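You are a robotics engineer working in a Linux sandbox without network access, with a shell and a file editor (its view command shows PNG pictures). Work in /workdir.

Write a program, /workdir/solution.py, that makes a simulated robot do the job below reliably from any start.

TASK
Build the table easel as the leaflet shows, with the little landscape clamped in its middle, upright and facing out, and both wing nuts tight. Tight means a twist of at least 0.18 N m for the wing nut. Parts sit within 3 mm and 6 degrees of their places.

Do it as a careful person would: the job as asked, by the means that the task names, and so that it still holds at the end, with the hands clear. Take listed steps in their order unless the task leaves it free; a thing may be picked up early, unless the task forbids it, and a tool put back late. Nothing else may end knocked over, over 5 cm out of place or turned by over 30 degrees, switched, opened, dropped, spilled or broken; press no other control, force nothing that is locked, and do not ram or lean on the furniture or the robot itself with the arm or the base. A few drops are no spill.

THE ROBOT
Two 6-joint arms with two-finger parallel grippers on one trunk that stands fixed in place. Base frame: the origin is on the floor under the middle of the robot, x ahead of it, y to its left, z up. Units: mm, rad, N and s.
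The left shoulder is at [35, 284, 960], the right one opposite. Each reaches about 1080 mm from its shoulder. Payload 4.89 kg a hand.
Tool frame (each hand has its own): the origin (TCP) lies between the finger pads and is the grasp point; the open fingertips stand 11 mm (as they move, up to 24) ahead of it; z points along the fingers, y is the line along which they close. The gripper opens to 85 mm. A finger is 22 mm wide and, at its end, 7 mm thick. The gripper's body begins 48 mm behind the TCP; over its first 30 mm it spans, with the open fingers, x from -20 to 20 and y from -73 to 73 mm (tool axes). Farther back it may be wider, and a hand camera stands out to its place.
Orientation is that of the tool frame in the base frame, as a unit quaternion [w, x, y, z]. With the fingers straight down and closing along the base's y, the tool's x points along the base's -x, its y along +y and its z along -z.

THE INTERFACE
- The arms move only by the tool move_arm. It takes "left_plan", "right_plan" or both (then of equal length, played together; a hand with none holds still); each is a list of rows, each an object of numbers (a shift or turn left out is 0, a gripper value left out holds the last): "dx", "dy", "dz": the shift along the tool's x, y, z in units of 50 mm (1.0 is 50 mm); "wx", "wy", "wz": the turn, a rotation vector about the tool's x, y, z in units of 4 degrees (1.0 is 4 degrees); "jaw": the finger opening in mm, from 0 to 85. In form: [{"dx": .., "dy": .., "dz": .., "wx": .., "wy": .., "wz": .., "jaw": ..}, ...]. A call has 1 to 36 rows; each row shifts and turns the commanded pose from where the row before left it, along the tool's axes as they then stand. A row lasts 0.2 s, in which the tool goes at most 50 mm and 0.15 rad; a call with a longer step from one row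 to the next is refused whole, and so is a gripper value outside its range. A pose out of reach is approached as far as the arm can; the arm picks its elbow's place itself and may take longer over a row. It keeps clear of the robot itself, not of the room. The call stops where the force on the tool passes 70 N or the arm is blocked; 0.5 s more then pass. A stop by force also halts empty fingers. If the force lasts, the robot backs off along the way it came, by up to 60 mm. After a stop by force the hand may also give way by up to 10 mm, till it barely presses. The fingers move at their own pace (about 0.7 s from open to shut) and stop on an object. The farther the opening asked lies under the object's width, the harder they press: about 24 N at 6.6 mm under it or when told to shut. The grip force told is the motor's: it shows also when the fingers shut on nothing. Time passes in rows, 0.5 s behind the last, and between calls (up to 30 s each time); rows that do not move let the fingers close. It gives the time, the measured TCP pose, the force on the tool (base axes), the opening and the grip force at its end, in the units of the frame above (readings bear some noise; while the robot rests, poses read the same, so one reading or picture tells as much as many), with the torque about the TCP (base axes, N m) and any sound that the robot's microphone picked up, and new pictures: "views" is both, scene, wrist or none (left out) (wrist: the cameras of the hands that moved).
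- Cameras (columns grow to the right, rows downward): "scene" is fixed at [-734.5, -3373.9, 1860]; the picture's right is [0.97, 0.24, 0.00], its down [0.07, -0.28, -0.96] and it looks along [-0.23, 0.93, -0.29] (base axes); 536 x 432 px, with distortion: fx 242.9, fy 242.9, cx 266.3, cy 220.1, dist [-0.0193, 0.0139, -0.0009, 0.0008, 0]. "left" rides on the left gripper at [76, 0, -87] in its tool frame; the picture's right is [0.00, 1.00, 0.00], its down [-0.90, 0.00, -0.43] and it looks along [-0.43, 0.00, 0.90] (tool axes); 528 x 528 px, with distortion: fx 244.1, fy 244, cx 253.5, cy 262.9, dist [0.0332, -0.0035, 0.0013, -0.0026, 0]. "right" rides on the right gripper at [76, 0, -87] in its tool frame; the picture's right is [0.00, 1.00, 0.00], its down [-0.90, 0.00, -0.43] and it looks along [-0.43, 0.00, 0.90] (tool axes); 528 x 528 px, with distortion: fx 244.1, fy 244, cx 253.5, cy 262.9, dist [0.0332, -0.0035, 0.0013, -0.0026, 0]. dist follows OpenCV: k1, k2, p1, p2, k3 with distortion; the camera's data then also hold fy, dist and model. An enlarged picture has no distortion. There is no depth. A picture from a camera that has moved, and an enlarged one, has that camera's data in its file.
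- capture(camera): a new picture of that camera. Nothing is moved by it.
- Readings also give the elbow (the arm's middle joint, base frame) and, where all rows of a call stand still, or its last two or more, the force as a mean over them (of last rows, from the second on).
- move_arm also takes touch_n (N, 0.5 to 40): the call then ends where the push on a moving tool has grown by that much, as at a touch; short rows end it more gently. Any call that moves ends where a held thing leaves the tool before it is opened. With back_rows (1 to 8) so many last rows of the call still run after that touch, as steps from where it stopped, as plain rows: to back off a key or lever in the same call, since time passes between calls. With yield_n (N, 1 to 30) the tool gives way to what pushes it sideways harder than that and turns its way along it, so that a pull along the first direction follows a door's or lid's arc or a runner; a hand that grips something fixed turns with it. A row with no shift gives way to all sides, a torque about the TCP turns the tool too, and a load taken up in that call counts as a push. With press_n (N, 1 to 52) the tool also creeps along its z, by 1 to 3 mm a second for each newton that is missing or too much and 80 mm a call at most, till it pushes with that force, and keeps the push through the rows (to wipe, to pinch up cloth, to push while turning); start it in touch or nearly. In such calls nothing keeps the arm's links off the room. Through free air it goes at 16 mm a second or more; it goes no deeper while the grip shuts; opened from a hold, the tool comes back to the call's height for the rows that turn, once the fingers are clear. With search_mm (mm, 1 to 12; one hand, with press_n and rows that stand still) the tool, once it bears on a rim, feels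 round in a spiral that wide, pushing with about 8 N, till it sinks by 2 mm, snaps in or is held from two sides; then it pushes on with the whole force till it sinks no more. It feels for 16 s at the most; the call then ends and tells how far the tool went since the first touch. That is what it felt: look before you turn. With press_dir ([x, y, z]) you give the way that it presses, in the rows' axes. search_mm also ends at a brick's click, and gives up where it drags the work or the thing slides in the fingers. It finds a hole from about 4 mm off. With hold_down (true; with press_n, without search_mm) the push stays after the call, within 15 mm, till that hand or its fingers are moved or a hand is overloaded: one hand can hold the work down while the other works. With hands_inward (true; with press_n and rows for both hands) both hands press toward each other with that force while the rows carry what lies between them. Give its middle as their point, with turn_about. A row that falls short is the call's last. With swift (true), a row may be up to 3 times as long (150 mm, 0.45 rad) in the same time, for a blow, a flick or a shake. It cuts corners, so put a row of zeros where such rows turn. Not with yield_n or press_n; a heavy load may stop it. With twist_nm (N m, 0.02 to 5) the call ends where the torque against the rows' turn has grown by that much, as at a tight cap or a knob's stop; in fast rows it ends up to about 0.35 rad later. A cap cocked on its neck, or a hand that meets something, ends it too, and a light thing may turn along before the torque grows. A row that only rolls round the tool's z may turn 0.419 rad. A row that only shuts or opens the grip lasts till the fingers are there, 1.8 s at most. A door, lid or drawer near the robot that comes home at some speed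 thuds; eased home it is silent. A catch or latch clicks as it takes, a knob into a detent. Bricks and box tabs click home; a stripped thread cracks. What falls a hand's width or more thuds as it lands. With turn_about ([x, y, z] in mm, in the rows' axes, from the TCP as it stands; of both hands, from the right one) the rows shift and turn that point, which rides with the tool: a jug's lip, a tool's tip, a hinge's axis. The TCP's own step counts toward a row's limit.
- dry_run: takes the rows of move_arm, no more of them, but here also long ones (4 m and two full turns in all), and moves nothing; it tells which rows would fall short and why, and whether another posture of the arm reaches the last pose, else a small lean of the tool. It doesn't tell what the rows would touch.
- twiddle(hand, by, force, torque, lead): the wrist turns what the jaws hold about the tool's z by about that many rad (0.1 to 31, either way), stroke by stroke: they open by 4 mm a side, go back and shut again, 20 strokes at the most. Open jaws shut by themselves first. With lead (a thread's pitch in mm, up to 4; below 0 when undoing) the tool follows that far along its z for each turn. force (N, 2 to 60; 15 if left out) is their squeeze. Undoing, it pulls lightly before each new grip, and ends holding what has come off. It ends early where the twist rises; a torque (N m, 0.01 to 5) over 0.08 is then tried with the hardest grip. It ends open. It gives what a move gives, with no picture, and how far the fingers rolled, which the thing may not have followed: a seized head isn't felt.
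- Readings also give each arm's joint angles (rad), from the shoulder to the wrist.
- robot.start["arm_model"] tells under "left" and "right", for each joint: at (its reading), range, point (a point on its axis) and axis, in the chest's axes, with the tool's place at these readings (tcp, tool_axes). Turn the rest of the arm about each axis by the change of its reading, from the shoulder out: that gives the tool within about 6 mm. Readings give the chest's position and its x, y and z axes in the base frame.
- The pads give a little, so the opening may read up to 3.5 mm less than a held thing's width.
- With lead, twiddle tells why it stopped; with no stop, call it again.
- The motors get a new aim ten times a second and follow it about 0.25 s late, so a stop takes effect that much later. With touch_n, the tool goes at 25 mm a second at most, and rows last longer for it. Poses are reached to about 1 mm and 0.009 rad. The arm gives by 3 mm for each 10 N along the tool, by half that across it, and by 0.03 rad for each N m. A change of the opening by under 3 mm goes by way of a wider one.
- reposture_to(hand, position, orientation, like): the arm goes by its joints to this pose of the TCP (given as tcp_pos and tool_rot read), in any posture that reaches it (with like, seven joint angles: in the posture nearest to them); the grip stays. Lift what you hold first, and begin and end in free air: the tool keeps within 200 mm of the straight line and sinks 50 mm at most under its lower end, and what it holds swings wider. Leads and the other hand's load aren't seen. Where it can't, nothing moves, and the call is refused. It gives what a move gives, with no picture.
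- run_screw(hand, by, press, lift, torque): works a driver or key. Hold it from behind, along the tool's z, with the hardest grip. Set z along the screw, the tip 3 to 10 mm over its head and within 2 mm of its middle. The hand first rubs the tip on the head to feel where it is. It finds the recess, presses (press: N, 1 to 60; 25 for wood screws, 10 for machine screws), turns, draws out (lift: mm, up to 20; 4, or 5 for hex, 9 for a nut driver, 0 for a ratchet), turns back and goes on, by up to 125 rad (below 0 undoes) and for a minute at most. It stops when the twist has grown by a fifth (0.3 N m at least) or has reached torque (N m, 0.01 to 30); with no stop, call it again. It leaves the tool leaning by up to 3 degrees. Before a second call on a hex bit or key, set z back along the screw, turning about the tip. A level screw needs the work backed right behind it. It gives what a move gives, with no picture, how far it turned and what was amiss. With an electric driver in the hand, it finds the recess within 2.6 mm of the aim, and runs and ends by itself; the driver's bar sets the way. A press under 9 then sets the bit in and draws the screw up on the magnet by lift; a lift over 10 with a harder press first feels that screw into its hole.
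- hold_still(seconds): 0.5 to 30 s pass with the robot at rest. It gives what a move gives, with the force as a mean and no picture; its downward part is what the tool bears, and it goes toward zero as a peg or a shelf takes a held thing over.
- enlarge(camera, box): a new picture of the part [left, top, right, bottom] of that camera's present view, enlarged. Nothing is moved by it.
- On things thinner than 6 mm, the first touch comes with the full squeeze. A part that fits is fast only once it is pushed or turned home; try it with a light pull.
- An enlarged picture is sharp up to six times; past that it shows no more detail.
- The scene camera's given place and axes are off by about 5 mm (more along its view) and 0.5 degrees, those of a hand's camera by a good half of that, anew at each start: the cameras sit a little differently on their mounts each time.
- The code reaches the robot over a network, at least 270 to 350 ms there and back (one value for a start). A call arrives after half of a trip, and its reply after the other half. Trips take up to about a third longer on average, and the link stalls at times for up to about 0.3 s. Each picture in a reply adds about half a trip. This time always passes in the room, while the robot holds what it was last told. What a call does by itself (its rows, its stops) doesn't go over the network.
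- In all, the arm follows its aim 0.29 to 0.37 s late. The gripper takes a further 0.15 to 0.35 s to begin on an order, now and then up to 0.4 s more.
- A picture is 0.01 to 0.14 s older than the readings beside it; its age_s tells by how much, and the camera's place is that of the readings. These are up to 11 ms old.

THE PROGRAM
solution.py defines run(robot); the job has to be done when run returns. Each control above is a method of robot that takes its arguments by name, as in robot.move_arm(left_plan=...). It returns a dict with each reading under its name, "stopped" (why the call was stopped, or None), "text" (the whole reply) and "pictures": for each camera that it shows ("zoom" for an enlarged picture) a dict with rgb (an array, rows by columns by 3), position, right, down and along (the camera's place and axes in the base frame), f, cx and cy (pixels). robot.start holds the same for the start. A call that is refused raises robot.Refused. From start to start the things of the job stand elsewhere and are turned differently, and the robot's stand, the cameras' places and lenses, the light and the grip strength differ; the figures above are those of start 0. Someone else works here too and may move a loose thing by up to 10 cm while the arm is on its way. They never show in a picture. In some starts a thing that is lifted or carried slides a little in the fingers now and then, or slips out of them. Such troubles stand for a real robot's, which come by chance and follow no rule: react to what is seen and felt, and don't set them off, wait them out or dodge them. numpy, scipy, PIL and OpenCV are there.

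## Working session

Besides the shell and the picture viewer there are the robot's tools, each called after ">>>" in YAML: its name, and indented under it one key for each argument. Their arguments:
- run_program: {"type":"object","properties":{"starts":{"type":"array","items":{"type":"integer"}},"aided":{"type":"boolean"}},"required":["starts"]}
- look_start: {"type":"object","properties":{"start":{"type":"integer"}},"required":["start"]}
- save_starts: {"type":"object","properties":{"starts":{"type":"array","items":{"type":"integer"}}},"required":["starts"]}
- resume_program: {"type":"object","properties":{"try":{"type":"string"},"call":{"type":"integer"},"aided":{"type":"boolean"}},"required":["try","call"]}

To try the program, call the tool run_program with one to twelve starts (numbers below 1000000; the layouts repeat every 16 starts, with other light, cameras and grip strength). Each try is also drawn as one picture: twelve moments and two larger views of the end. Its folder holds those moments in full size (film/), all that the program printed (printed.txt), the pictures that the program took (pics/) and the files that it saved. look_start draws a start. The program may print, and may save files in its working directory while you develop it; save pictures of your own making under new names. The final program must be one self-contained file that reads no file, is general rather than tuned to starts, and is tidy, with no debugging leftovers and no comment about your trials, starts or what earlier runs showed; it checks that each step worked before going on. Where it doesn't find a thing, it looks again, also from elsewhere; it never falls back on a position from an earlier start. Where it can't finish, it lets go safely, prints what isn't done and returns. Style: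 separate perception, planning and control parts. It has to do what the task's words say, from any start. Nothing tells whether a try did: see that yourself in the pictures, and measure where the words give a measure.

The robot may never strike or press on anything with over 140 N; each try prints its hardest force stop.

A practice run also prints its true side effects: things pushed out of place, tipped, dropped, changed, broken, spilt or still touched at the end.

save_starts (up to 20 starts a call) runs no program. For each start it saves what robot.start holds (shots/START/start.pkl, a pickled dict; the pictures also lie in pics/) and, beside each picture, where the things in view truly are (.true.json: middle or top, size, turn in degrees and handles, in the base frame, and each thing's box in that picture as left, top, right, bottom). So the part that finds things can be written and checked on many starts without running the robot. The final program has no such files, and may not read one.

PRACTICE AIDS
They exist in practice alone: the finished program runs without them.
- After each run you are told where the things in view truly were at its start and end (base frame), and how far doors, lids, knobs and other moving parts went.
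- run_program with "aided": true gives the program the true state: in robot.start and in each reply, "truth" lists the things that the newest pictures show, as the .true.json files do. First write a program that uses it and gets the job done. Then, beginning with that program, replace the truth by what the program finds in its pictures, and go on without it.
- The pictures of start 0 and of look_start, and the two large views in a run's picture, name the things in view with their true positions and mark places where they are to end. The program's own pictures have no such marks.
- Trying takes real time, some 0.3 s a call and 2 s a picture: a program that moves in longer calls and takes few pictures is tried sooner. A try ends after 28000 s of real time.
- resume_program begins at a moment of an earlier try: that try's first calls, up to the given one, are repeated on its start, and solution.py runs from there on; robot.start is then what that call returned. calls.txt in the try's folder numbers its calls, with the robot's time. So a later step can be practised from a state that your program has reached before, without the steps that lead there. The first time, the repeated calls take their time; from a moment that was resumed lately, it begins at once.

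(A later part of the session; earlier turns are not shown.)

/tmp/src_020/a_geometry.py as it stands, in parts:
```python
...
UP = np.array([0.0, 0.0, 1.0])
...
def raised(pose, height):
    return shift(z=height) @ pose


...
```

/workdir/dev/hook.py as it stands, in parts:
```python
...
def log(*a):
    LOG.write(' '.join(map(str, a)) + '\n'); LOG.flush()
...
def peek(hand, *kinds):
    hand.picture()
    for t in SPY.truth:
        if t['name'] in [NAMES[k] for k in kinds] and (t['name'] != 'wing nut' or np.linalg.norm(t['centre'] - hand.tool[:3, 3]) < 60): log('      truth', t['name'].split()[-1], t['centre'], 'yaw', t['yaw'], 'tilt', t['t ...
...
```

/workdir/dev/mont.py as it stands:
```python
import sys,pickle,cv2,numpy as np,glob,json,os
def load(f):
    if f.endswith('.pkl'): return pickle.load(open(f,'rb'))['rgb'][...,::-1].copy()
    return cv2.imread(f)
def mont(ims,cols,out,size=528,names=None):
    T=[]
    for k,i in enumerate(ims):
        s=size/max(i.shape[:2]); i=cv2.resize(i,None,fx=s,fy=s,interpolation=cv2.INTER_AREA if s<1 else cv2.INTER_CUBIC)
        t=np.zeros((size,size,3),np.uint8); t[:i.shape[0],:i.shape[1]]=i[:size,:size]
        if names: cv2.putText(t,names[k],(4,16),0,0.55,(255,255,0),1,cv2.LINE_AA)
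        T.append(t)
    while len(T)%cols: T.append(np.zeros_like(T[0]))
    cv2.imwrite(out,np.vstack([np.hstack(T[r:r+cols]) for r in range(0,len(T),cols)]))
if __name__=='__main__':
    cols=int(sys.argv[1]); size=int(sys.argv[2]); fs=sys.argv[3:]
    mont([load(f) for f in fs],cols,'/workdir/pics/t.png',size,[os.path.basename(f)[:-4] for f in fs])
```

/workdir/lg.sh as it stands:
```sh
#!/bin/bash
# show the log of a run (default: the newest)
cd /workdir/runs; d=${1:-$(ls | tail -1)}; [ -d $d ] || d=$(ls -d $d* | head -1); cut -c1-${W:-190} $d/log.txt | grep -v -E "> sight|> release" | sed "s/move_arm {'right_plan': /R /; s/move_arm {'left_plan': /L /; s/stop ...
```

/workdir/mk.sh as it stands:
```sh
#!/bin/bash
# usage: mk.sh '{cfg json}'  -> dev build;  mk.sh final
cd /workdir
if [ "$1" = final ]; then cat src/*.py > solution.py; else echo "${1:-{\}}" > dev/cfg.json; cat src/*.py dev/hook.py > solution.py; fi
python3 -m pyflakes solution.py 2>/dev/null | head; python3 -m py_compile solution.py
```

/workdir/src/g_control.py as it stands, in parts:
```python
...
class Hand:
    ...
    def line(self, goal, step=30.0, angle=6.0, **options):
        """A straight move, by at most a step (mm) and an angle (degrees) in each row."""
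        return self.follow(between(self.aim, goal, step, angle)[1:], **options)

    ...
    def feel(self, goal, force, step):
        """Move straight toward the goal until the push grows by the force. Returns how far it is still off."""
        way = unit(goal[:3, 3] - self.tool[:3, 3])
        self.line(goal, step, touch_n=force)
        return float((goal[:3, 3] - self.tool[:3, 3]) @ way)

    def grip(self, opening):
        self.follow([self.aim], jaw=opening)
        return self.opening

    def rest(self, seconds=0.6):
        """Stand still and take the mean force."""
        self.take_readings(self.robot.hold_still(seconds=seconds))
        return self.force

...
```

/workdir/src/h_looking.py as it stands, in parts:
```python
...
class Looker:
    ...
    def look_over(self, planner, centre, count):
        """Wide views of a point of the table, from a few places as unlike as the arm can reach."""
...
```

>>> run_program:
  starts: [0,1,3,4,5,6,7,8,9,10,11,13]
  aided: true

```text
start 0: the program ran to its end; ended at 895 s after 332 calls; force stops 0; side effects: none; picture: runs/026_start0/film.png
truly, at the start (base frame, mm): easel base middle [694.0, 40.0, 741.0], turned -40.0 degrees; easel upright middle [537.0, 112.0, 727.0], turned -49.0 degrees; easel upright middle [448.0, 138.0, 727.0], turned -44.0 degrees; dark easel ledge middle [562.0, -71.0, 735.0], turned -30.0 degrees; little landscape middle [897.0, -72.0, 791.0], turned -56.0 degrees; pale easel clamp middle [802.0, -156.0, 732.0], turned -43.0 degrees; head rail middle [703.0, -225.0, 727.0], turned -51.0 degrees; wing nut middle [898.0, -264.0, 729.0], turned 57.0 degrees; wing nut middle [902.0, -197.0, 729.0], turned 46.0 degrees; brass thumb nut middle [829.0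, -349.0, 735.0], turned -45.0 degrees; brass thumb nut middle [866.0, -387.0, 735.0], turned -45.0 degrees; leaflet middle [886.0, 231.0, 853.0], turned -47.0 degrees; fittings board middle [885.0, -406.0, 728.0], turned -45.0 degrees; fibre washer middle [903.0, -424.0, 739.0], turned -45.0 degrees; orange oil study middle [965.0, -348.0, 776.0], turned -45.0 degrees; fibre washer middle [938.0, -459.0, 739.0], turned -45.0 degrees
truly, at the end (base frame, mm): easel base middle [691.0, 40.0, 741.0], turned -40.0 degrees; easel upright middle [732.0, 4.0, 859.0], turned -40.0 degrees; easel upright middle [649.0, 75.0, 859.0], turned -40.0 degrees; dark easel ledge middle [686.0, 33.0, 797.0], turned -40.0 degrees; little landscape middle [678.0, 24.0, 863.0], turned -40.0 degrees; pale easel clamp middle [684.0, 32.0, 933.0], turned -40.0 degrees; head rail middle [691.0, 39.0, 978.0], turned -40.0 degrees; wing nut middle [732.0, 4.0, 994.0], turned 135.0 degrees; wing nut middle [649.0, 75.0, 994.0], turned 137.0 degrees
the rail slipped out of the fingers
the rail slipped out of the fingers
the rail slipped out of the fingers
The easel is built.
calls 332 cpu 158 real 1726

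start 1: the program ran to its end; ended at 236 s after 74 calls; force stops 0; side effects: none; picture: runs/026_start1/film.png
truly, at the start (base frame, mm): easel base middle [667.0, 28.0, 741.0], turned -50.0 degrees; easel upright middle [522.0, 99.0, 727.0], turned -44.0 degrees; easel upright middle [504.0, 182.0, 727.0], turned -41.0 degrees; dark easel ledge middle [562.0, -115.0, 735.0], turned -48.0 degrees; little landscape middle [864.0, -86.0, 791.0], turned -42.0 degrees; pale easel clamp middle [847.0, -192.0, 732.0], turned -47.0 degrees; head rail middle [748.0, -216.0, 727.0], turned -44.0 degrees; wing nut middle [827.0, 74.0, 729.0], turned 33.0 degrees; wing nut middle [694.0, -272.0, 729.0], turned 174.0 degrees; leaflet middle [896.0, 240.0, 853.0], turned -39.0 degrees; brass thumb nut middle [829.0, -349.0, 735.0], turned -45.0 degrees
truly, at the end (base frame, mm): easel base middle [666.0, 26.0, 741.0], turned -51.0 degrees; easel upright middle [575.0, 134.0, 727.0], turned -44.0 degrees; easel upright middle [701.0, -16.0, 859.0], turned -50.0 degrees; dark easel ledge middle [562.0, -115.0, 735.0], turned -48.0 degrees; little landscape middle [864.0, -86.0, 791.0], turned -42.0 degrees; pale easel clamp middle [847.0, -192.0, 732.0], turned -47.0 degrees; head rail middle [748.0, -216.0, 727.0], turned -44.0 degrees; wing nut middle [827.0, 74.0, 729.0], turned 33.0 degrees; wing nut middle [694.0, -272.0, 729.0], turned 174.0 degrees
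no hand can get at the upright
no hand can get at the upright
no hand can get at the upright
no hand can get at the upright
no hand can get at the upright
no hand can get at the upright
the upright could not be mounted
Not done: upright not mounted; ledge not mounted; canvas not mounted; clamp not mounted; rail not mounted; nut not mounted; nut not mounted
calls 74 cpu 107 real 670

start 3: the program ran to its end; ended at 1848 s after 740 calls; force stops 0; side effects: none; picture: runs/026_start3/film.png
truly, at the start (base frame, mm): easel base middle [541.0, -512.0, 741.0], turned 94.0 degrees; easel upright middle [406.0, -341.0, 727.0], turned -90.0 degrees; easel upright middle [364.0, -264.0, 727.0], turned -87.0 degrees; dark easel ledge middle [341.0, -492.0, 735.0], turned -100.0 degrees; little landscape middle [547.0, -777.0, 791.0], turned -72.0 degrees; pale easel clamp middle [437.0, -741.0, 732.0], turned -93.0 degrees; head rail middle [311.0, -695.0, 727.0], turned 86.0 degrees; wing nut middle [248.0, -798.0, 729.0], turned 80.0 degrees; wing nut middle [371.0, -705.0, 729.0], turned 122.0 degrees; brass thumb nut middle [289.0, -936.0, 735.0], turned -90.0 degrees; brass thumb nut middle [289.0, -883.0, 735.0], turned -90.0 degrees; fibre washer middle [289.0, -988.0, 739.0], turned -90.0 degrees; orange oil study middle [386.0, -978.0, 776.0], turned -90.0 degrees; fittings board middle [289.0, -963.0, 728.0], turned -90.0 degrees; fibre washer middle [289.0, -1038.0, 739.0], turned -90.0 degrees; green oil study middle [422.0, -978.0, 776.0], turned -90.0 degrees
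truly, at the end (base frame, mm): easel base middle [532.0, -537.0, 741.0], turned 96.0 degrees; easel upright middle [536.0, -591.0, 859.0], turned -85.0 degrees; easel upright middle [526.0, -482.0, 859.0], turned -84.0 degrees; dark easel ledge middle [523.0, -538.0, 797.0], turned -84.0 degrees; little landscape middle [511.0, -537.0, 863.0], turned -85.0 degrees; pale easel clamp middle [521.0, -537.0, 933.0], turned -85.0 degrees; head rail middle [531.0, -537.0, 978.0], turned -85.0 degrees; wing nut middle [536.0, -591.0, 994.0], turned -88.0 degrees; wing nut middle [634.0, -476.0, 729.0], turned 170.0 degrees
the fingers missed the ledge
the ledge slipped out of the fingers
the nut does not go in
the nut is not on its stud
the nut is lost
the nut is lost
the nut is lost
the nut is lost
the nut is lost
the nut is lost
the nut could not be mounted
Not done: nut not mounted
calls 740 cpu 214 real 2993

start 4: the program ran to its end; ended at 815 s after 293 calls; force stops 0; side effects: none; picture: runs/026_start4/film.png
truly, at the start (base frame, mm): easel base middle [745.0, 93.0, 741.0], turned -142.0 degrees; easel upright middle [511.0, 83.0, 727.0], turned -46.0 degrees; easel upright middle [499.0, 175.0, 727.0], turned -43.0 degrees; dark easel ledge middle [643.0, -38.0, 735.0], turned -44.0 degrees; little landscape middle [899.0, -91.0, 791.0], turned -32.0 degrees; pale easel clamp middle [845.0, -157.0, 732.0], turned -51.0 degrees; head rail middle [761.0, -217.0, 727.0], turned -47.0 degrees; wing nut middle [912.0, -10.0, 729.0], turned 118.0 degrees; wing nut middle [685.0, -292.0, 729.0], turned 22.0 degrees; leaflet middle [868.0, 288.0, 853.0], turned -45.0 degrees
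truly, at the end (base frame, mm): easel base middle [743.0, 92.0, 741.0], turned -142.0 degrees; easel upright middle [700.0, 58.0, 859.0], turned -142.0 degrees; easel upright middle [787.0, 125.0, 859.0], turned -142.0 degrees; dark easel ledge middle [749.0, 85.0, 797.0], turned 38.0 degrees; little landscape middle [756.0, 76.0, 863.0], turned 38.0 degrees; pale easel clamp middle [750.0, 83.0, 933.0], turned 38.0 degrees; head rail middle [744.0, 90.0, 978.0], turned 38.0 degrees; wing nut middle [787.0, 124.0, 994.0], turned 177.0 degrees; wing nut middle [700.0, 58.0, 994.0], turned -26.0 degrees
The easel is built.
calls 293 cpu 141 real 1628

start 5: the program ran to its end; ended at 1029 s after 371 calls; force stops 0; side effects: none; picture: runs/026_start5/film.png
truly, at the start (base frame, mm): easel base middle [696.0, 44.0, 741.0], turned -41.0 degrees; easel upright middle [503.0, 71.0, 727.0], turned -42.0 degrees; easel upright middle [509.0, 207.0, 727.0], turned -40.0 degrees; dark easel ledge middle [573.0, -97.0, 735.0], turned -56.0 degrees; little landscape middle [920.0, -102.0, 791.0], turned -56.0 degrees; pale easel clamp middle [813.0, -145.0, 732.0], turned -50.0 degrees; head rail middle [765.0, -248.0, 727.0], turned -59.0 degrees; wing nut middle [885.0, -262.0, 729.0], turned -13.0 degrees; wing nut middle [751.0, -329.0, 729.0], turned -16.0 degrees; brass thumb nut middle [829.0, -349.0, 735.0], turned -45.0 degrees; leaflet middle [912.0, 263.0, 853.0], turned -47.0 degrees; brass thumb nut middle [866.0, -386.0, 735.0], turned -45.0 degrees; fittings board middle [885.0, -406.0, 728.0], turned -45.0 degrees; fibre washer middle [903.0, -423.0, 739.0], turned -45.0 degrees
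truly, at the end (base frame, mm): easel base middle [696.0, 47.0, 741.0], turned -44.0 degrees; easel upright middle [656.0, 84.0, 859.0], turned -43.0 degrees; easel upright middle [735.0, 9.0, 859.0], turned 137.0 degrees; dark easel ledge middle [690.0, 41.0, 797.0], turned -44.0 degrees; little landscape middle [682.0, 32.0, 863.0], turned -44.0 degrees; pale easel clamp middle [689.0, 39.0, 933.0], turned -44.0 degrees; head rail middle [696.0, 47.0, 978.0], turned 136.0 degrees; wing nut middle [657.0, 84.0, 994.0], turned 62.0 degrees; wing nut middle [735.0, 9.0, 994.0], turned 135.0 degrees
the nut slipped out of the fingers
the nut slipped out of the fingers
The easel is built.
calls 371 cpu 151 real 1915

start 6: the program ran to its end; ended at 1391 s after 661 calls; force stops 0; side effects: none; picture: runs/026_start6/film.png
truly, at the start (base frame, mm): easel base middle [700.0, 43.0, 741.0], turned -49.0 degrees; easel upright middle [522.0, 101.0, 727.0], turned -47.0 degrees; easel upright middle [511.0, 196.0, 727.0], turned -50.0 degrees; dark easel ledge middle [570.0, -55.0, 735.0], turned -52.0 degrees; little landscape middle [909.0, -76.0, 791.0], turned -26.0 degrees; pale easel clamp middle [791.0, -173.0, 732.0], turned -44.0 degrees; head rail middle [719.0, -233.0, 727.0], turned 144.0 degrees; wing nut middle [563.0, -169.0, 729.0], turned 2.0 degrees; wing nut middle [867.0, -304.0, 729.0], turned -24.0 degrees; brass thumb nut middle [829.0, -349.0, 735.0], turned -45.0 degrees; brass thumb nut middle [866.0, -387.0, 735.0], turned -45.0 degrees; fittings board middle [885.0, -406.0, 728.0], turned -45.0 degrees; fibre washer middle [903.0, -424.0, 739.0], turned -45.0 degrees; orange oil study middle [965.0, -348.0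, 776.0], turned -45.0 degrees; green oil study middle [990.0, -322.0, 776.0], turned -45.0 degrees; fibre washer middle [938.0, -459.0, 739.0], turned -45.0 degrees
truly, at the end (base frame, mm): easel base middle [697.0, 46.0, 741.0], turned -56.0 degrees; easel upright middle [666.0, 91.0, 859.0], turned -55.0 degrees; easel upright middle [728.0, 1.0, 859.0], turned -55.0 degrees; dark easel ledge middle [690.0, 41.0, 797.0], turned -56.0 degrees; little landscape middle [681.0, 34.0, 863.0], turned -56.0 degrees; pale easel clamp middle [688.0, 40.0, 933.0], turned -56.0 degrees; head rail middle [697.0, 45.0, 978.0], turned -55.0 degrees; wing nut middle [727.0, 1.0, 994.0], turned -71.0 degrees; wing nut middle [666.0, 90.0, 994.0], turned -26.0 degrees
the nut does not go in
The easel is built.
calls 661 cpu 140 real 2643

start 7: the program ran to its end; ended at 984 s after 409 calls; force stops 0; side effects: none; picture: runs/026_start7/film.png
truly, at the start (base frame, mm): easel base middle [684.0, 38.0, 741.0], turned -51.0 degrees; easel upright middle [552.0, 127.0, 727.0], turned -45.0 degrees; easel upright middle [523.0, 215.0, 727.0], turned -51.0 degrees; dark easel ledge middle [469.0, -66.0, 735.0], turned -45.0 degrees; little landscape middle [910.0, -63.0, 791.0], turned -44.0 degrees; pale easel clamp middle [857.0, -172.0, 732.0], turned -61.0 degrees; head rail middle [695.0, -171.0, 727.0], turned -141.0 degrees; wing nut middle [555.0, -13.0, 729.0], turned -41.0 degrees; wing nut middle [775.0, -228.0, 729.0], turned -28.0 degrees; brass thumb nut middle [829.0, -349.0, 735.0], turned -45.0 degrees; brass thumb nut middle [866.0, -386.0, 735.0], turned -45.0 degrees; fittings board middle [885.0, -406.0, 728.0], turned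 -45.0 degrees; fibre washer middle [903.0, -423.0, 739.0], turned -45.0 degrees; orange oil study middle [965.0, -348.0, 776.0], turned -45.0 degrees; green oil study middle [990.0, -322.0, 776.0], turned -45.0 degrees; purple oil study middle [1016.0, -297.0, 776.0], turned -45.0 degrees
truly, at the end (base frame, mm): easel base middle [684.0, 35.0, 741.0], turned -51.0 degrees; easel upright middle [650.0, 78.0, 859.0], turned -51.0 degrees; easel upright middle [718.0, -7.0, 859.0], turned -51.0 degrees; dark easel ledge middle [677.0, 30.0, 797.0], turned -51.0 degrees; little landscape middle [668.0, 24.0, 863.0], turned -51.0 degrees; pale easel clamp middle [676.0, 29.0, 933.0], turned -51.0 degrees; head rail middle [684.0, 36.0, 978.0], turned 128.0 degrees; wing nut middle [650.0, 78.0, 994.0], turned -26.0 degrees; wing nut middle [718.0, -7.0, 994.0], turned -63.0 degrees
The easel is built.
calls 409 cpu 125 real 1905

start 8: the program ran to its end; ended at 969 s after 386 calls; force stops 0; side effects: none; picture: runs/026_start8/film.png
truly, at the start (base frame, mm): easel base middle [524.0, -506.0, 741.0], turned -91.0 degrees; easel upright middle [448.0, -367.0, 727.0], turned -90.0 degrees; easel upright middle [481.0, -297.0, 727.0], turned -99.0 degrees; dark easel ledge middle [325.0, -508.0, 735.0], turned 108.0 degrees; little landscape middle [578.0, -719.0, 791.0], turned -89.0 degrees; pale easel clamp middle [474.0, -724.0, 732.0], turned 87.0 degrees; head rail middle [377.0, -763.0, 727.0], turned -99.0 degrees; wing nut middle [316.0, -820.0, 729.0], turned 18.0 degrees; wing nut middle [302.0, -720.0, 729.0], turned 124.0 degrees; brass thumb nut middle [339.0, -936.0, 735.0], turned -90.0 degrees; brass thumb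 nut middle [339.0, -883.0, 735.0], turned -90.0 degrees; fibre washer middle [339.0, -988.0, 739.0], turned -90.0 degrees; fittings board middle [339.0, -963.0, 728.0], turned -90.0 degrees; fibre washer middle [339.0, -1038.0, 739.0], turned -90.0 degrees; orange oil study middle [436.0, -978.0, 776.0], turned -90.0 degrees; green oil study middle [472.0, -978.0, 776.0], turned -90.0 degrees
truly, at the end (base frame, mm): easel base middle [527.0, -511.0, 741.0], turned -91.0 degrees; easel upright middle [526.0, -566.0, 859.0], turned 89.0 degrees; easel upright middle [528.0, -456.0, 859.0], turned -91.0 degrees; dark easel ledge middle [518.0, -511.0, 797.0], turned -91.0 degrees; little landscape middle [507.0, -510.0, 863.0], turned -91.0 degrees; pale easel clamp middle [517.0, -511.0, 933.0], turned -91.0 degrees; head rail middle [527.0, -511.0, 978.0], turned 88.0 degrees; wing nut middle [528.0, -457.0, 994.0], turned -88.0 degrees; wing nut middle [527.0, -565.0, 994.0], turned -96.0 degrees
the upright does not go in
The easel is built.
calls 386 cpu 133 real 1814

start 9: the program ran to its end; ended at 771 s after 278 calls; force stops 0; side effects: none; picture: runs/026_start9/film.png
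truly, at the start (base frame, mm): easel base middle [682.0, 34.0, 741.0], turned 31.0 degrees; easel upright middle [520.0, 90.0, 727.0], turned -42.0 degrees; easel upright middle [493.0, 146.0, 727.0], turned -44.0 degrees; dark easel ledge middle [545.0, -105.0, 735.0], turned -42.0 degrees; little landscape middle [934.0, -92.0, 791.0], turned -40.0 degrees; pale easel clamp middle [860.0, -176.0, 732.0], turned 126.0 degrees; head rail middle [780.0, -218.0, 727.0], turned -47.0 degrees; wing nut middle [719.0, -320.0, 729.0], turned -54.0 degrees; wing nut middle [652.0, -208.0, 729.0], turned 111.0 degrees; brass thumb nut middle [829.0, -349.0, 735.0], turned -45.0 degrees; brass thumb nut middle [866.0, -387.0, 735.0], turned -45.0 degrees; leaflet middle [874.0, 175.0, 853.0], turned -45.0 degrees; fittings board middle [885.0, -406.0, 728.0], turned -45.0 degrees; fibre washer middle [903.0, -424.0, 739.0], turned -45.0 degrees; orange oil study middle [965.0, -348.0, 776.0], turned -45.0 degrees; green oil study middle [990.0, -322.0, 776.0], turned -45.0 degrees
truly, at the end (base frame, mm): easel base middle [680.0, 36.0, 741.0], turned 31.0 degrees; easel upright middle [727.0, 63.0, 859.0], turned 31.0 degrees; easel upright middle [633.0, 8.0, 859.0], turned 31.0 degrees; dark easel ledge middle [684.0, 28.0, 797.0], turned 31.0 degrees; little landscape middle [690.0, 18.0, 863.0], turned 31.0 degrees; pale easel clamp middle [685.0, 27.0, 933.0], turned 31.0 degrees; head rail middle [681.0, 35.0, 978.0], turned 31.0 degrees; wing nut middle [633.0, 8.0, 994.0], turned 148.0 degrees; wing nut middle [727.0, 63.0, 994.0], turned -172.0 degrees
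The easel is built.
calls 278 cpu 118 real 1536

start 10: the program ran to its end; ended at 919 s after 286 calls; force stops 0; side effects: none; picture: runs/026_start10/film.png
truly, at the start (base frame, mm): easel base middle [691.0, 38.0, 741.0], turned -36.0 degrees; easel upright middle [544.0, 121.0, 727.0], turned -46.0 degrees; easel upright middle [544.0, 223.0, 727.0], turned -41.0 degrees; dark easel ledge middle [555.0, -95.0, 735.0], turned 140.0 degrees; little landscape middle [930.0, -62.0, 791.0], turned -38.0 degrees; pale easel clamp middle [812.0, -142.0, 732.0], turned -45.0 degrees; head rail middle [777.0, -249.0, 727.0], turned -65.0 degrees; wing nut middle [835.0, -65.0, 729.0], turned -88.0 degrees; wing nut middle [656.0, -247.0, 729.0], turned 67.0 degrees; leaflet middle [904.0, 210.0, 853.0], turned -42.0 degrees; brass thumb nut middle [829.0, -349.0, 735.0], turned -45.0 degrees; brass thumb nut middle [866.0, -387.0, 735.0], turned -45.0 degrees
truly, at the end (base frame, mm): easel base middle [693.0, 39.0, 741.0], turned -34.0 degrees; easel upright middle [551.0, -73.0, 756.0], turned 146.0 degrees; easel upright middle [642.0, -135.0, 756.0], turned -34.0 degrees; dark easel ledge middle [632.0, -53.0, 746.0], turned -34.0 degrees; little landscape middle [595.0, -108.0, 732.0], turned -34.0 degrees; pale easel clamp middle [550.0, -172.0, 746.0], turned -34.0 degrees; head rail middle [777.0, -249.0, 727.0], turned -65.0 degrees; wing nut middle [835.0, -65.0, 729.0], turned -88.0 degrees; wing nut middle [656.0, -247.0, 729.0], turned 67.0 degrees
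the clamp is lost
the fingers missed the clamp
the fingers missed the clamp
the clamp is lost
the clamp is lost
the clamp is lost
the clamp could not be mounted
Not done: clamp not mounted; rail not mounted; nut not mounted; nut not mounted
calls 286 cpu 215 real 1575

start 11: the program ran to its end; ended at 962 s after 308 calls; force stops 0; side effects: te upright0 is still touched; te upright1 is still touched; te clamp is still touched; picture: runs/026_start11/film.png
truly, at the start (base frame, mm): easel base middle [449.0, -446.0, 741.0], turned -88.0 degrees; easel upright middle [401.0, -296.0, 727.0], turned -89.0 degrees; easel upright middle [460.0, -232.0, 727.0], turned -89.0 degrees; dark easel ledge middle [245.0, -440.0, 735.0], turned -88.0 degrees; little landscape middle [596.0, -621.0, 791.0], turned -80.0 degrees; pale easel clamp middle [458.0, -716.0, 732.0], turned -76.0 degrees; head rail middle [317.0, -714.0, 727.0], turned -104.0 degrees; wing nut middle [319.0, -595.0, 729.0], turned 161.0 degrees; wing nut middle [231.0, -733.0, 729.0], turned 144.0 degrees; fibre washer middle [289.0, -938.0, 739.0], turned -90.0 degrees; brass thumb nut middle [289.0, -886.0, 735.0], turned -90.0 degrees; orange oil study middle [386.0, -928.0, 776.0], turned -90.0 degrees; fibre washer middle [289.0, -988.0, 739.0], turned -90.0 degrees; brass thumb nut middle [289.0, -833.0, 735.0], turned -90.0 degrees; fittings board middle [289.0, -913.0, 728.0], turned -90.0 degrees; green oil study middle [422.0, -928.0, 776.0], turned -90.0 degrees
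truly, at the end (base frame, mm): easel base middle [451.0, -444.0, 741.0], turned -89.0 degrees; easel upright middle [291.0, -391.0, 755.0], turned -89.0 degrees; easel upright middle [291.0, -501.0, 755.0], turned 90.0 degrees; dark easel ledge middle [342.0, -445.0, 754.0], turned -89.0 degrees; little landscape middle [278.0, -448.0, 735.0], turned -89.0 degrees; pale easel clamp middle [179.0, -447.0, 724.0], turned -90.0 degrees; head rail middle [317.0, -714.0, 727.0], turned -104.0 degrees; wing nut middle [319.0, -595.0, 729.0], turned 161.0 degrees; wing nut middle [231.0, -733.0, 729.0], turned 144.0 degrees
the upright slipped out of the fingers
the clamp is lost
the clamp is lost
the clamp is lost
the clamp is lost
the clamp is lost
the clamp is lost
the clamp could not be mounted
Not done: clamp not mounted; rail not mounted; nut not mounted; nut not mounted
calls 308 cpu 249 real 2047

start 13: the program ran to its end; ended at 841 s after 312 calls; force stops 0; side effects: none; picture: runs/026_start13/film.png
truly, at the start (base frame, mm): easel base middle [707.0, 46.0, 741.0], turned 32.0 degrees; easel upright middle [560.0, 125.0, 727.0], turned -43.0 degrees; easel upright middle [445.0, 139.0, 727.0], turned -46.0 degrees; dark easel ledge middle [582.0, -123.0, 735.0], turned -41.0 degrees; little landscape middle [942.0, -66.0, 791.0], turned -33.0 degrees; pale easel clamp middle [825.0, -163.0, 732.0], turned -46.0 degrees; head rail middle [745.0, -244.0, 727.0], turned -49.0 degrees; wing nut middle [704.0, -284.0, 729.0], turned -158.0 degrees; wing nut middle [750.0, -368.0, 729.0], turned -27.0 degrees; brass thumb nut middle [829.0, -349.0, 735.0], turned -45.0 degrees; brass thumb nut middle [866.0, -387.0, 735.0],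 turned -45.0 degrees; leaflet middle [875.0, 243.0, 853.0], turned -40.0 degrees; fittings board middle [885.0, -406.0, 728.0], turned -45.0 degrees; fibre washer middle [903.0, -424.0, 739.0], turned -45.0 degrees; orange oil study middle [965.0, -348.0, 776.0], turned -45.0 degrees; fibre washer middle [938.0, -459.0, 739.0], turned -45.0 degrees
truly, at the end (base frame, mm): easel base middle [708.0, 45.0, 741.0], turned 32.0 degrees; easel upright middle [662.0, 16.0, 859.0], turned 32.0 degrees; easel upright middle [755.0, 73.0, 859.0], turned 32.0 degrees; dark easel ledge middle [713.0, 38.0, 797.0], turned 32.0 degrees; little landscape middle [717.0, 27.0, 863.0], turned 32.0 degrees; pale easel clamp middle [714.0, 36.0, 933.0], turned 32.0 degrees; head rail middle [709.0, 45.0, 978.0], turned 31.0 degrees; wing nut middle [662.0, 16.0, 994.0], turned 148.0 degrees; wing nut middle [755.0, 73.0, 994.0], turned 155.0 degrees
The easel is built.
calls 312 cpu 121 real 1616
```

```bash
cd /workdir && W=230 ./lg.sh 026_start10 | awk '/next_carry.*clamp/{f=1} f' | head -48
```

```text
< next_carry cpu 1 clamp right cost 5.0 slant 0 open 67 
 #127 t394 L 26} tcp [346.9 424. 1396.2] F [0.1 0.8 -1. ] T [-2. -4. 0.] gap 31.9 
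 #128 t400 R 22} tcp [690.6 -186.3 1134.9] F [-0.2 0.8 -0.1] T [0. 1. 1.] gap 85.2 
 EXTRA {3.86 times; it has an f, cx and cy of its own: }
 #131 t406 R 18} tcp [698.7 39.9 1050. ] F [0.8 0.3 -1.3] T [0. -1. 0.] gap 85.2 
 EXTRA {2.57 times; it has an f, cx and cy of its own: }
 #134 t412 R 23} tcp [686.8 33.5 1051.3] F [-1. -0.2 0.1] T [0. 1. -1.] gap 85.2 
 EXTRA {3.06 times; it has an f, cx and cy of its own: }
 #137 t418 R 15} tcp [589.8 217.2 957. ] F [-0.3 -0.2 -0.3] T [-4. 1. -1.] gap 85.2 
 EXTRA {2.97 times; it has an f, cx and cy of its own: }
 #140 t425 R 21} tcp [514.9 -62.1 954.9] F [0. 0.3 0.9] T [0. 2. 0.] gap 85.2 
 EXTRA {2.83 times; it has an f, cx and cy of its own: }
< calibrate cpu 4 
> approach clamp
 #143 t434 R 24} [67.0] tcp [810. -143.1 791.3] F [0.9 -0.1 -0.4] T [-2. 2. 0.] gap 67.2 
 EXTRA {2.19 times; it has an f, cx and cy of its own: }
 fit clamp moved [0.7 -0.6 -0.3 0. 0. 0.4] agree 0.98 vs truth [-0.5 -1. 0.5] yaw 0.1 tilt 0.0/0
> grasp clamp
 #145 t436 R 1} tcp [810.1 -142.8 783.1] F [-0.4 -0.1 -0.3] T [-2. 1. 1.] gap 67.2 
 #146 t439 R 10, touch_n: 5.0} tcp [810.9 -143. 745.7] F [0.7 -0.6 -0.3] T [0. -4. -1.] gap 67.2 
 #147 t442 R 1} [0.0] tcp [810.9 -143. 745.9] F [0.3 0.8 -0.2] T [2. 0. 2.] gap 52.8 
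 #148 t444 R 6} tcp [811.6 -143.4 784.4] F [-1.1 -0.7 -0.3] T [-4. -6. -2.] gap 52.8 
> insert
 #149 t450 R 20} tcp [686.5 29.3 1032.1] F [-0.6 -0.6 -0.8] T [-1. 0. -3.] gap 52.8 
 EXTRA {1.43 times; it has an f, cx and cy of its own: }
 fit clamp moved [0.6 -1.1 -0.2 -0. -0.5 0. ] agree 0.97 vs truth [-0. -1. 0.2] yaw 0.4 tilt 0.3/0
 fit base moved [0.6 -0.1 -0. 0. 0. -0. ] agree 0.92 vs truth [0.8 0. 0.1] yaw 0.0 tilt 0.0/0
 fit canvas moved [-0.3 -0.2 -0. 0.2 0. -0.2] agree 0.81 vs truth [0.3 -0.2 -1. ] yaw -0.2 tilt 1.6/1
 fit upright moved [0. 0. 0. -0. 0. -0.] agree 0.00 vs truth [0.3 0.3 -1.1] yaw 0.0 tilt 0.2/0
 fit upright moved [0. 0. 0. -0. -0. 0.] agree 0.00 vs truth [1.5 0.9 -1. ] yaw 0.0 tilt 0.3/0
 #152 t453 R 1} tcp [687.2 32.1 1023.7] F [-0.7 -0.2 -1.3] T [0. 0. 3.] gap 52.8 
> enter
 #153 t457 R 12, touch_n: 3.0} tcp [686.2 33.3 1014.2] F [-1.1 -0.1 -1. ] T [0. -2. -2.] gap 52.8 
> lower
 #154 t460 R 22, touch_n: 8.0} tcp [686.4 33.5 988.6] F [-1. 0.5 -0.8] T [-8. -14. -1.] gap 52.8 row12: TOUCH 
 #155 t462 R 2} tcp [686.5 32.4 991.8] F [0.3 -0.2 -0.9] T [1. -3. 1.] gap 52.8 
 #156 t465 R 14, touch_n: 8.0} tcp [686.9 31.9 958.8] F [-1. -0.5 -4.6] T [0. 10. -5.] gap 52.8 row14: TOUCH 
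 #157 t467 R 2} tcp [687.3 32.9 962.8] F [-0.8 -0.4 -3.6] T [-6. 9. -3.] gap 52.8 
 #158 t469 R 4, touch_n: 8.0} tcp [687.2 31.6 954.8] F [-0.1 -0.1 3.5] T [9. 15. -8.] gap 52.8 
 #159 t470 R 3} tcp [687.5 31.3 959.1] F [0.3 0.4 -4.7] T [0. 7. -3.] gap 52.8 
 #160 t472 R 3, touch_n: 8.0} tcp [688.6 32.2 955. ] F [-3.1 -0.9 3.8] T [7. 12. -11.] gap 52.8 
 #161 t474 R 3} tcp [688.2 31.7 958.6] F [-0.1 -1.4 -5.6] T [0. 10. -6.] gap 52.8 
 #162 t475 R 3, touch_n: 8.0} tcp [688. 32.4 954.9] F [-1. 0.4 3.7] T [15. 20. -2.] gap 52.8 
 #163 t477 R 3} tcp [687.8 32.4 959.4] F [-0.7 0.5 -4.5] T [1. 7. -2.] gap 52.8 
 #164 t479 R 3, touch_n: 8.0} tcp [686.9 33. 953.3] F [0.6 -0.7 0.1] T [1. 6. -2.] gap 52.8 
 #165 t480 R 2} tcp [686. 32.2 956.6] F [-0.6 0.1 -1.4] T [-1. -2. -6.] gap 52.8 
> withdraw
 #166 t486 R 23, touch_n: 4.0} tcp [686.4 32. 1022.8] F [0.7 -0.6 -4.8] T [0. 4. 1.] gap 52.8 
```

```bash
cd /workdir && W=230 ./lg.sh 026_start11 | awk '/next_carry.*clamp/{f=1} f' | head -42
```

```text
< next_carry cpu 2 clamp right cost 1.6 slant 0 open 67 
> approach clamp
 #169 t504 R 36} [67.0] tcp [474.8 -698.6 829.3] F [0.2 0.3 -0.5] T [-2. -2. -1.] gap 67.2 
 #170 t506 R 4} tcp [457.4 -715.7 788.9] F [0. -0.4 0.1] T [0. -2. -1.] gap 67.2 
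 EXTRA {2.19 times; it has an f, cx and cy of its own: }
 fit clamp moved [0.5 -0.7 0.4 0. 0. 0.1] agree 0.97 vs truth [-0.2 0. 0.8] yaw -0.1 tilt 0.0/0
> grasp clamp
 #172 t508 R 1} tcp [456.6 -715.3 779.9] F [-1.2 0.1 0. ] T [0. 1. 1.] gap 67.2 
 #173 t511 R 9, touch_n: 5.0} tcp [458.3 -715.7 745.8] F [0.3 -0.8 -0.8] T [-1. -1. 1.] gap 67.2 
 #174 t513 R 1} [0.0] tcp [458.1 -716.5 746.1] F [0.2 0.1 1.6] T [-16. -3. 0.] gap 52.7 
 #175 t515 R 5} tcp [457.7 -716.4 784.9] F [0.1 0.3 -0.9] T [-6. -1. 3.] gap 52.7 
> insert
 #176 t523 R 28} tcp [435.9 -447.6 1033.4] F [0.7 0.7 -1.5] T [2. -2. 3.] gap 52.7 
 EXTRA {1.45 times; it has an f, cx and cy of its own: }
 fit clamp moved [0.3 -0.3 0.2 0. 0.2 -0. ] agree 0.95 vs truth [-0.6 -0.5 0.2] yaw -0.2 tilt 0.3/1
 fit base moved [0.8 0.4 0. 0. 0. 0. ] agree 0.95 vs truth [-0.1 -0.3 0.5] yaw -0.4 tilt 0.0/0
 fit canvas moved [0.2 -0.2 -0. 0.3 0.1 -0.2] agree 0.81 vs truth [-0.7 -0.7 0.4] yaw -0.6 tilt 1.4/1
 fit upright moved [0. 0. 0. 0. 0. 0.] agree 0.00 vs truth [1.1 -0. 0.2] yaw -0.4 tilt 0.3/0
 fit upright moved [0. 0. 0. 0. 0. 0.] agree 0.00 vs truth [0.2 -1.3 0.3] yaw -0.4 tilt 0.1/0
 #179 t527 R 2} tcp [440.1 -447.4 1022.9] F [-0.5 0.3 -0.3] T [-1. 1. -1.] gap 52.7 
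> enter
 #180 t530 R 11, touch_n: 3.0} tcp [440.2 -448.9 1012.3] F [0.1 -0.8 -1.1] T [-5. 2. 1.] gap 52.7 
> lower
 #181 t532 R 21, touch_n: 8.0} tcp [440.7 -448.1 996.3] F [-0.4 0.1 -1.7] T [-2. -2. 0.] gap 52.7 row8: TOUCH 
 #182 t534 R 2} tcp [440.2 -447.6 999.3] F [0.2 -0.6 -0.3] T [-3. 1. -5.] gap 52.7 
 #183 t536 R 17, touch_n: 8.0} tcp [440.1 -447.2 993.8] F [-0.6 0.7 -0.1] T [-1. 1. 3.] gap 52.7 row5: TOUCH 
 #184 t537 R 2} tcp [440. -447.9 996.7] F [0.4 -0.4 -0.5] T [-1. -3. 0.] gap 52.7 
 #185 t541 R 16, touch_n: 8.0} tcp [438.7 -448.6 962.2] F [1.3 -0.5 -4.1] T [-24. 2. 8.] gap 52.7 row15: TOUCH 
 #186 t542 R 1} tcp [437.9 -447.8 964.7] F [0.6 -0.6 -5.5] T [-28. -1. 2.] gap 52.7 
 #187 t544 R 6, touch_n: 8.0} tcp [439.7 -448.8 961.3] F [-0.3 -0.5 -2.4] T [-32. -1. 1.] gap 52.7 row5: TOUCH 
 #188 t545 R 2} tcp [440.3 -449.5 963.2] F [0.1 0. -5.4] T [-21. 6. 1.] gap 52.7 
 #189 t547 R 5, touch_n: 8.0} tcp [440.9 -449.2 961.2] F [-0.2 0.6 -2.3] T [-24. -6. 6.] gap 52.7 row4: TOUCH 
 #190 t548 R 2} tcp [440.8 -448.6 963.4] F [-0.4 -0.6 -5.9] T [-24. 4. 3.] gap 52.7 
 #191 t550 R 5, touch_n: 8.0} tcp [441. -448.3 959.7] F [-0.3 -0.5 -0.5] T [-33. -2. 0.] gap 52.7 row5: TOUCH 
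 #192 t552 R 1} tcp [439.2 -447.2 960.9] F [-0.1 -0.8 -5.1] T [-30. -1. 2.] gap 52.7 
> withdraw
 #193 t557 R 21, touch_n: 4.0} tcp [439.7 -447.9 1026.6] F [-0.8 -0.6 -4.5] T [-4. 0. 1.] gap 52.7 
 #194 t558 hold_still {seconds: 0.6} tcp [439.8 -447.9 1026.5] F [-1.1 0.4 -3.6] T [1. -1. 1.] gap 52.7 
 #195 t563 R 36, touch_n: 12.0} tcp [440. -447.1 995.3] F [-0.7 -0.3 -1.9] T [-14. -1. -3.] gap 52.7 row19: TOUCH 
> leave
 #196 t564 R 1} [67.0] tcp [439.5 -446.2 995.8] F [-1.2 0.7 -0.9] T [2. -2. 1.] gap 67.1 
 #197 t567 R 6} tcp [439.1 -447.2 1040.7] F [-0.3 0.2 -0.6] T [-1. 2. 2.] gap 67.1 heard: thud
```

```bash
cd /workdir && for s in 026_start{0,3,4,5,6,7,8,9,13} 024_start{2,12,14,15}; do echo "== $s"; W=230 ./lg.sh $s | awk '/next_carry.*clamp/{f=1} /next_carry.*rail/{f=0} f' | awk '/> lower/{g=1} /> leave/{g=0} g' | grep '#' | sed 's/.*touch_n: //; s/gap [0-9.]*//; s/ #[0-9]* t[0-9]* //' | cut -c1-90; done
```

```text
== 026_start0
8.0} tcp [685.6 33.3 951.5] F [0.4 -0.9 -0.8] T [-2. 0. 2.]  
5.0} tcp [684.9 32.6 949.4] F [-0.7 -0.7 1.9] T [-2. 2. -2.]  row8: TOUCH 
== 026_start3
8.0} tcp [527.5 -509.4 950. ] F [0. -0.3 -0.1] T [-2. -2. -3.]  
5.0} tcp [528.4 -509.7 947.5] F [0.6 0.6 0.5] T [0. 3. -3.]  row8: TOUCH 
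== 026_start4
8.0} tcp [747.3 80.3 950.9] F [-0.8 0.9 -1.5] T [3. 2. 11.]  
5.0} tcp [747.4 80.7 948. ] F [-0.9 1.5 0.6] T [3. 1. 4.]  row8: TOUCH 
== 026_start5
8.0} tcp [690.8 37.7 949.2] F [-0.6 0.1 -0.2] T [-1. 1. 4.]  
5.0} tcp [690.2 37.9 946. ] F [-0.5 -0.1 0.6] T [1. 2. 2.]  row9: TOUCH 
== 026_start6
8.0} tcp [689.4 35.2 952.1] F [-0.3 1. -0.9] T [-4. -1. 6.]  
5.0} tcp [690.7 34.6 947.5] F [-0.5 -0.7 0. ] T [-3. 1. 1.]  row9: TOUCH 
== 026_start7
8.0} tcp [674.3 29.7 950.2] F [0.6 -0.3 -0.5] T [0. -1. 3.]  
5.0} tcp [674.2 29.6 946.6] F [-0.7 -0.6 0.9] T [2. 3. 1.]  row9: TOUCH 
== 026_start8
8.0} tcp [516.5 -511.6 945.8] F [0.4 1. -1. ] T [0. 1. 10.]  
5.0} tcp [516.4 -512.7 944.7] F [0.6 0.9 0.9] T [-10. 0. 9.]  row6: TOUCH 
== 026_start9
8.0} tcp [695.7 34.3 949.5] F [0.7 0.2 -0.6] T [0. -1. -1.]  
5.0} tcp [695.8 34.7 947.1] F [0.2 -0.5 0.6] T [0. -7. 0.]  row7: TOUCH 
== 026_start13
8.0} tcp [712.8 38.5 955.6] F [-1. -0.8 0. ] T [-2. -3. 3.]  
5.0} tcp [712.5 37.8 953.6] F [0.5 -0.3 0.8] T [-6. 1. 0.]  row7: TOUCH 
== 024_start2
8.0} tcp [487.1 -467. 948.7] F [0.9 -0.2 -1. ] T [-2. 1. -1.]  
5.0} tcp [487.1 -467.2 945.9] F [-0.9 0.1 0. ] T [0. 4. 3.]  row7: TOUCH 
== 024_start12
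8.0} tcp [686.8 54.1 997.8] F [0.2 0.6 1. ] T [1. 1. -1.]  row9: TOUCH 
R 2} tcp [685.5 53.6 1000.4] F [0. -0.9 -0.6] T [2. 4. 5.]  
8.0} tcp [685.5 51.9 952. ] F [-1. 1. -0.5] T [2. 4. 0.]  
5.0} tcp [685.5 52.4 947.6] F [-0.7 -0.2 1.1] T [5. 10. 3.]  row10: TOUCH 
== 024_start14
8.0} tcp [414.9 -510.2 950.9] F [-0.4 0.2 -0.6] T [0. 4. -2.]  
5.0} tcp [415. -511. 946.6] F [0.6 0.3 0.6] T [-2. 5. 0.]  row8: TOUCH 
== 024_start15
8.0} tcp [464.9 -496.1 957.9] F [-0.9 -0.2 -0.4] T [1. 4. 5.]  
5.0} tcp [464.9 -496. 955.4] F [-1.1 0.1 0.9] T [9. 8. 8.]  row5: TOUCH 
```

```bash
cd /workdir && ls runs/026_start11/film runs/026_start10/film; ls runs/026_start11/ov_17* runs/026_start11/ov_19* runs/026_start10/ov_15*; grep -n "truth" runs/026_start11/log.txt | grep -v "fit " | head -20
```

```text
runs/026_start10/film:
00_0s.png
01_41s.png
02_85s.png
03_144s.png
04_189s.png
05_253s.png
06_311s.png
07_394s.png
08_493s.png
09_618s.png
10_769s.png
11_919s.png

runs/026_start11/film:
00_0s.png
01_32s.png
02_77s.png
03_140s.png
04_184s.png
05_246s.png
06_316s.png
07_399s.png
08_504s.png
09_634s.png
10_805s.png
11_962s.png
runs/026_start10/ov_151_0.jpg
runs/026_start10/ov_151_1.jpg
runs/026_start11/ov_171_0.jpg
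runs/026_start11/ov_178_0.jpg
runs/026_start11/ov_178_1.jpg
runs/026_start11/ov_198_0.jpg
68:      truth base [449.0, -447.0, 741.0] yaw -88.0 tilt 0 foot 720.0
69:      truth upright [401.0, -296.0, 727.0] yaw -89.0 tilt 90 foot 720.0
70:      truth upright [451.0, -502.0, 859.0] yaw 92.0 tilt 0 foot 726.0
85:      truth upright [399.0, -295.0, 727.0] yaw -88.0 tilt 90 foot 720.0
86:      truth upright [451.0, -502.0, 859.0] yaw 92.0 tilt 0 foot 726.0
162:      truth base [449.0, -447.0, 741.0] yaw -88.0 tilt 0 foot 720.0
163:      truth upright [447.0, -392.0, 859.0] yaw -88.0 tilt 0 foot 726.0
164:      truth upright [451.0, -501.0, 859.0] yaw 92.0 tilt 0 foot 726.0
223:      truth base [449.0, -447.0, 741.0] yaw -88.0 tilt 0 foot 720.0
224:      truth ledge [440.0, -447.0, 797.0] yaw -89.0 tilt 1 foot 781.0
285:      truth base [449.0, -447.0, 741.0] yaw -88.0 tilt 0 foot 720.0
286:      truth landscape [428.0, -448.0, 862.0] yaw -88.0 tilt 1 foot 797.0
339:      truth base [450.0, -444.0, 741.0] yaw -89.0 tilt 0 foot 720.0
340:      truth clamp [180.0, -447.0, 741.0] yaw -85.0 tilt 94 foot 708.0
```

```bash
cd /workdir && python3 dev/mont.py 2 640 runs/026_start11/ov_178_0.jpg runs/026_start11/ov_178_1.jpg runs/026_start10/ov_151_0.jpg runs/026_start10/ov_151_1.jpg
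```

```text
(no output)
```

View /workdir/pics/t.png

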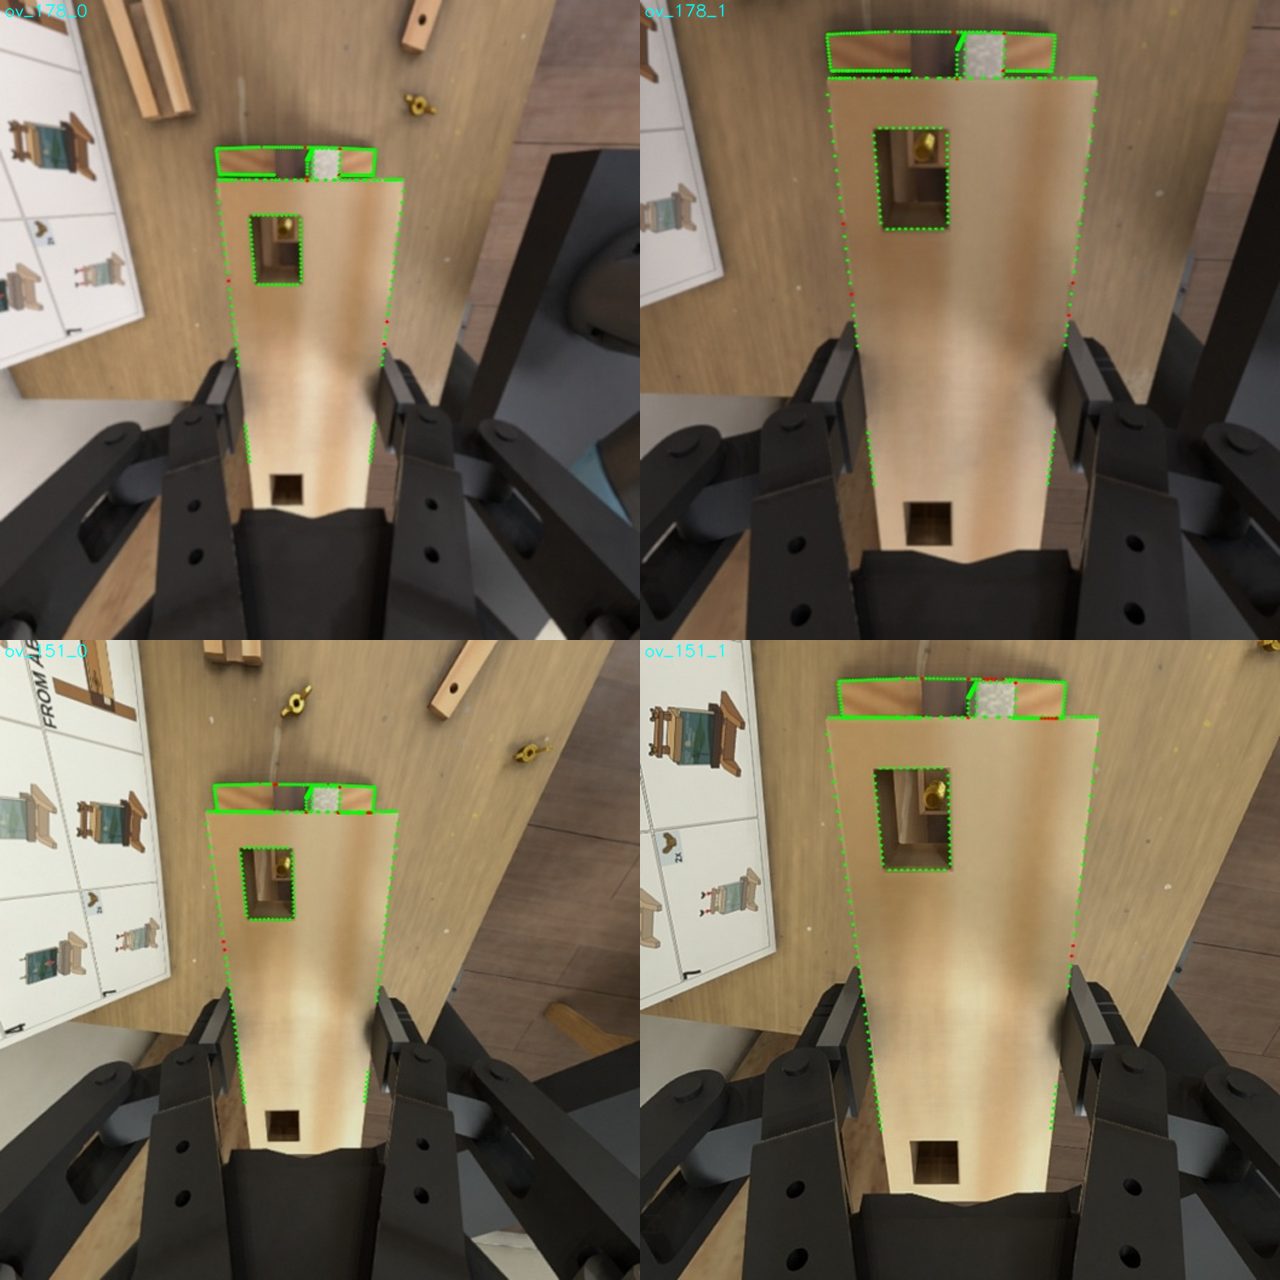

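```bash
cd /workdir && ls runs/026_start11/state* runs/026_start10/state* && grep -n -E "^ *(18[3-7])\b" runs/026_start11/calls.txt | cut -c1-150; cat > dev/e8.py <<'E'
pl = b.rig.planners[1]; hand = pl.hand; hand.aim = hand.tool; hand.load = None
def look(tag):
    log('---', tag); hand.rest(1.0); log('  mean', hand.force); peek(hand, 'clamp', 'upright', 'canvas', 'ledge', 'base')
look('as it is')
hand.feel(raised(hand.aim, -4), 3.0, 1.0); look('pressed')
hand.grip(60); look('opened')
hand.line(raised(hand.aim, 45), 8.0); look('above')
v = b.looker.look_over(pl, b.scene.base.middle + 150 * UP, 2); look('side')
E
./mk.sh '{"script":"/workdir/dev/e8.py","state":"/workdir/runs/026_start11/state_168.pkl"}'
```

```text
runs/026_start10/state_126.pkl
runs/026_start10/state_286.pkl
runs/026_start10/state_30.pkl
runs/026_start10/state_47.pkl
runs/026_start10/state_65.pkl
runs/026_start10/state_89.pkl
runs/026_start11/state_108.pkl
runs/026_start11/state_140.pkl
runs/026_start11/state_168.pkl
runs/026_start11/state_29.pkl
runs/026_start11/state_308.pkl
runs/026_start11/state_49.pkl
183:183 535.6 s move_arm
184:184 537.1 s move_arm
185:185 540.9 s move_arm
186:186 542.1 s move_arm
187:187 544.0 s move_arm
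```

>>> resume_program:
  try: "026_start11"
  call: 185
  aided: true

```text
start 11: the program ran to its end; ended at 535 s after 1 calls; force stops 0; side effects: te clamp is still touched; picture: runs/027_start11/film.png
truly, at the start (base frame, mm): easel base middle [449.0, -446.0, 741.0], turned -88.0 degrees; easel upright middle [401.0, -296.0, 727.0], turned -89.0 degrees; easel upright middle [460.0, -232.0, 727.0], turned -89.0 degrees; dark easel ledge middle [245.0, -440.0, 735.0], turned -88.0 degrees; little landscape middle [596.0, -621.0, 791.0], turned -80.0 degrees; pale easel clamp middle [458.0, -716.0, 732.0], turned -76.0 degrees; head rail middle [317.0, -714.0, 727.0], turned -104.0 degrees; wing nut middle [319.0, -595.0, 729.0], turned 161.0 degrees; wing nut middle [231.0, -733.0, 729.0], turned 144.0 degrees; fibre washer middle [289.0, -938.0, 739.0], turned -90.0 degrees; brass thumb nut middle [289.0, -886.0, 735.0], turned -90.0 degrees; orange oil study middle [386.0, -928.0, 776.0], turned -90.0 degrees; fibre washer middle [289.0, -988.0, 739.0], turned -90.0 degrees; brass thumb nut middle [289.0, -833.0, 735.0], turned -90.0 degrees; fittings board middle [289.0, -913.0, 728.0], turned -90.0 degrees; green oil study middle [422.0, -928.0, 776.0], turned -90.0 degrees
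truly, at the end (base frame, mm): easel base middle [449.0, -447.0, 741.0], turned -89.0 degrees; easel upright middle [449.0, -393.0, 860.0], turned -89.0 degrees; easel upright middle [451.0, -503.0, 859.0], turned 91.0 degrees; dark easel ledge middle [441.0, -448.0, 797.0], turned -89.0 degrees; little landscape middle [430.0, -448.0, 863.0], turned -89.0 degrees; pale easel clamp middle [440.0, -448.0, 933.0], turned -89.0 degrees; head rail middle [317.0, -714.0, 727.0], turned -104.0 degrees; wing nut middle [319.0, -595.0, 729.0], turned 161.0 degrees; canvas holder middle [595.0, -621.0, 730.0], turned -80.0 degrees; leaflet middle [764.0, -542.0, 853.0], turned -91.0 degrees
TypeError: unsupported operand type(s) for +: 'function' and 'str'
calls 169 cpu 1 real 2
```

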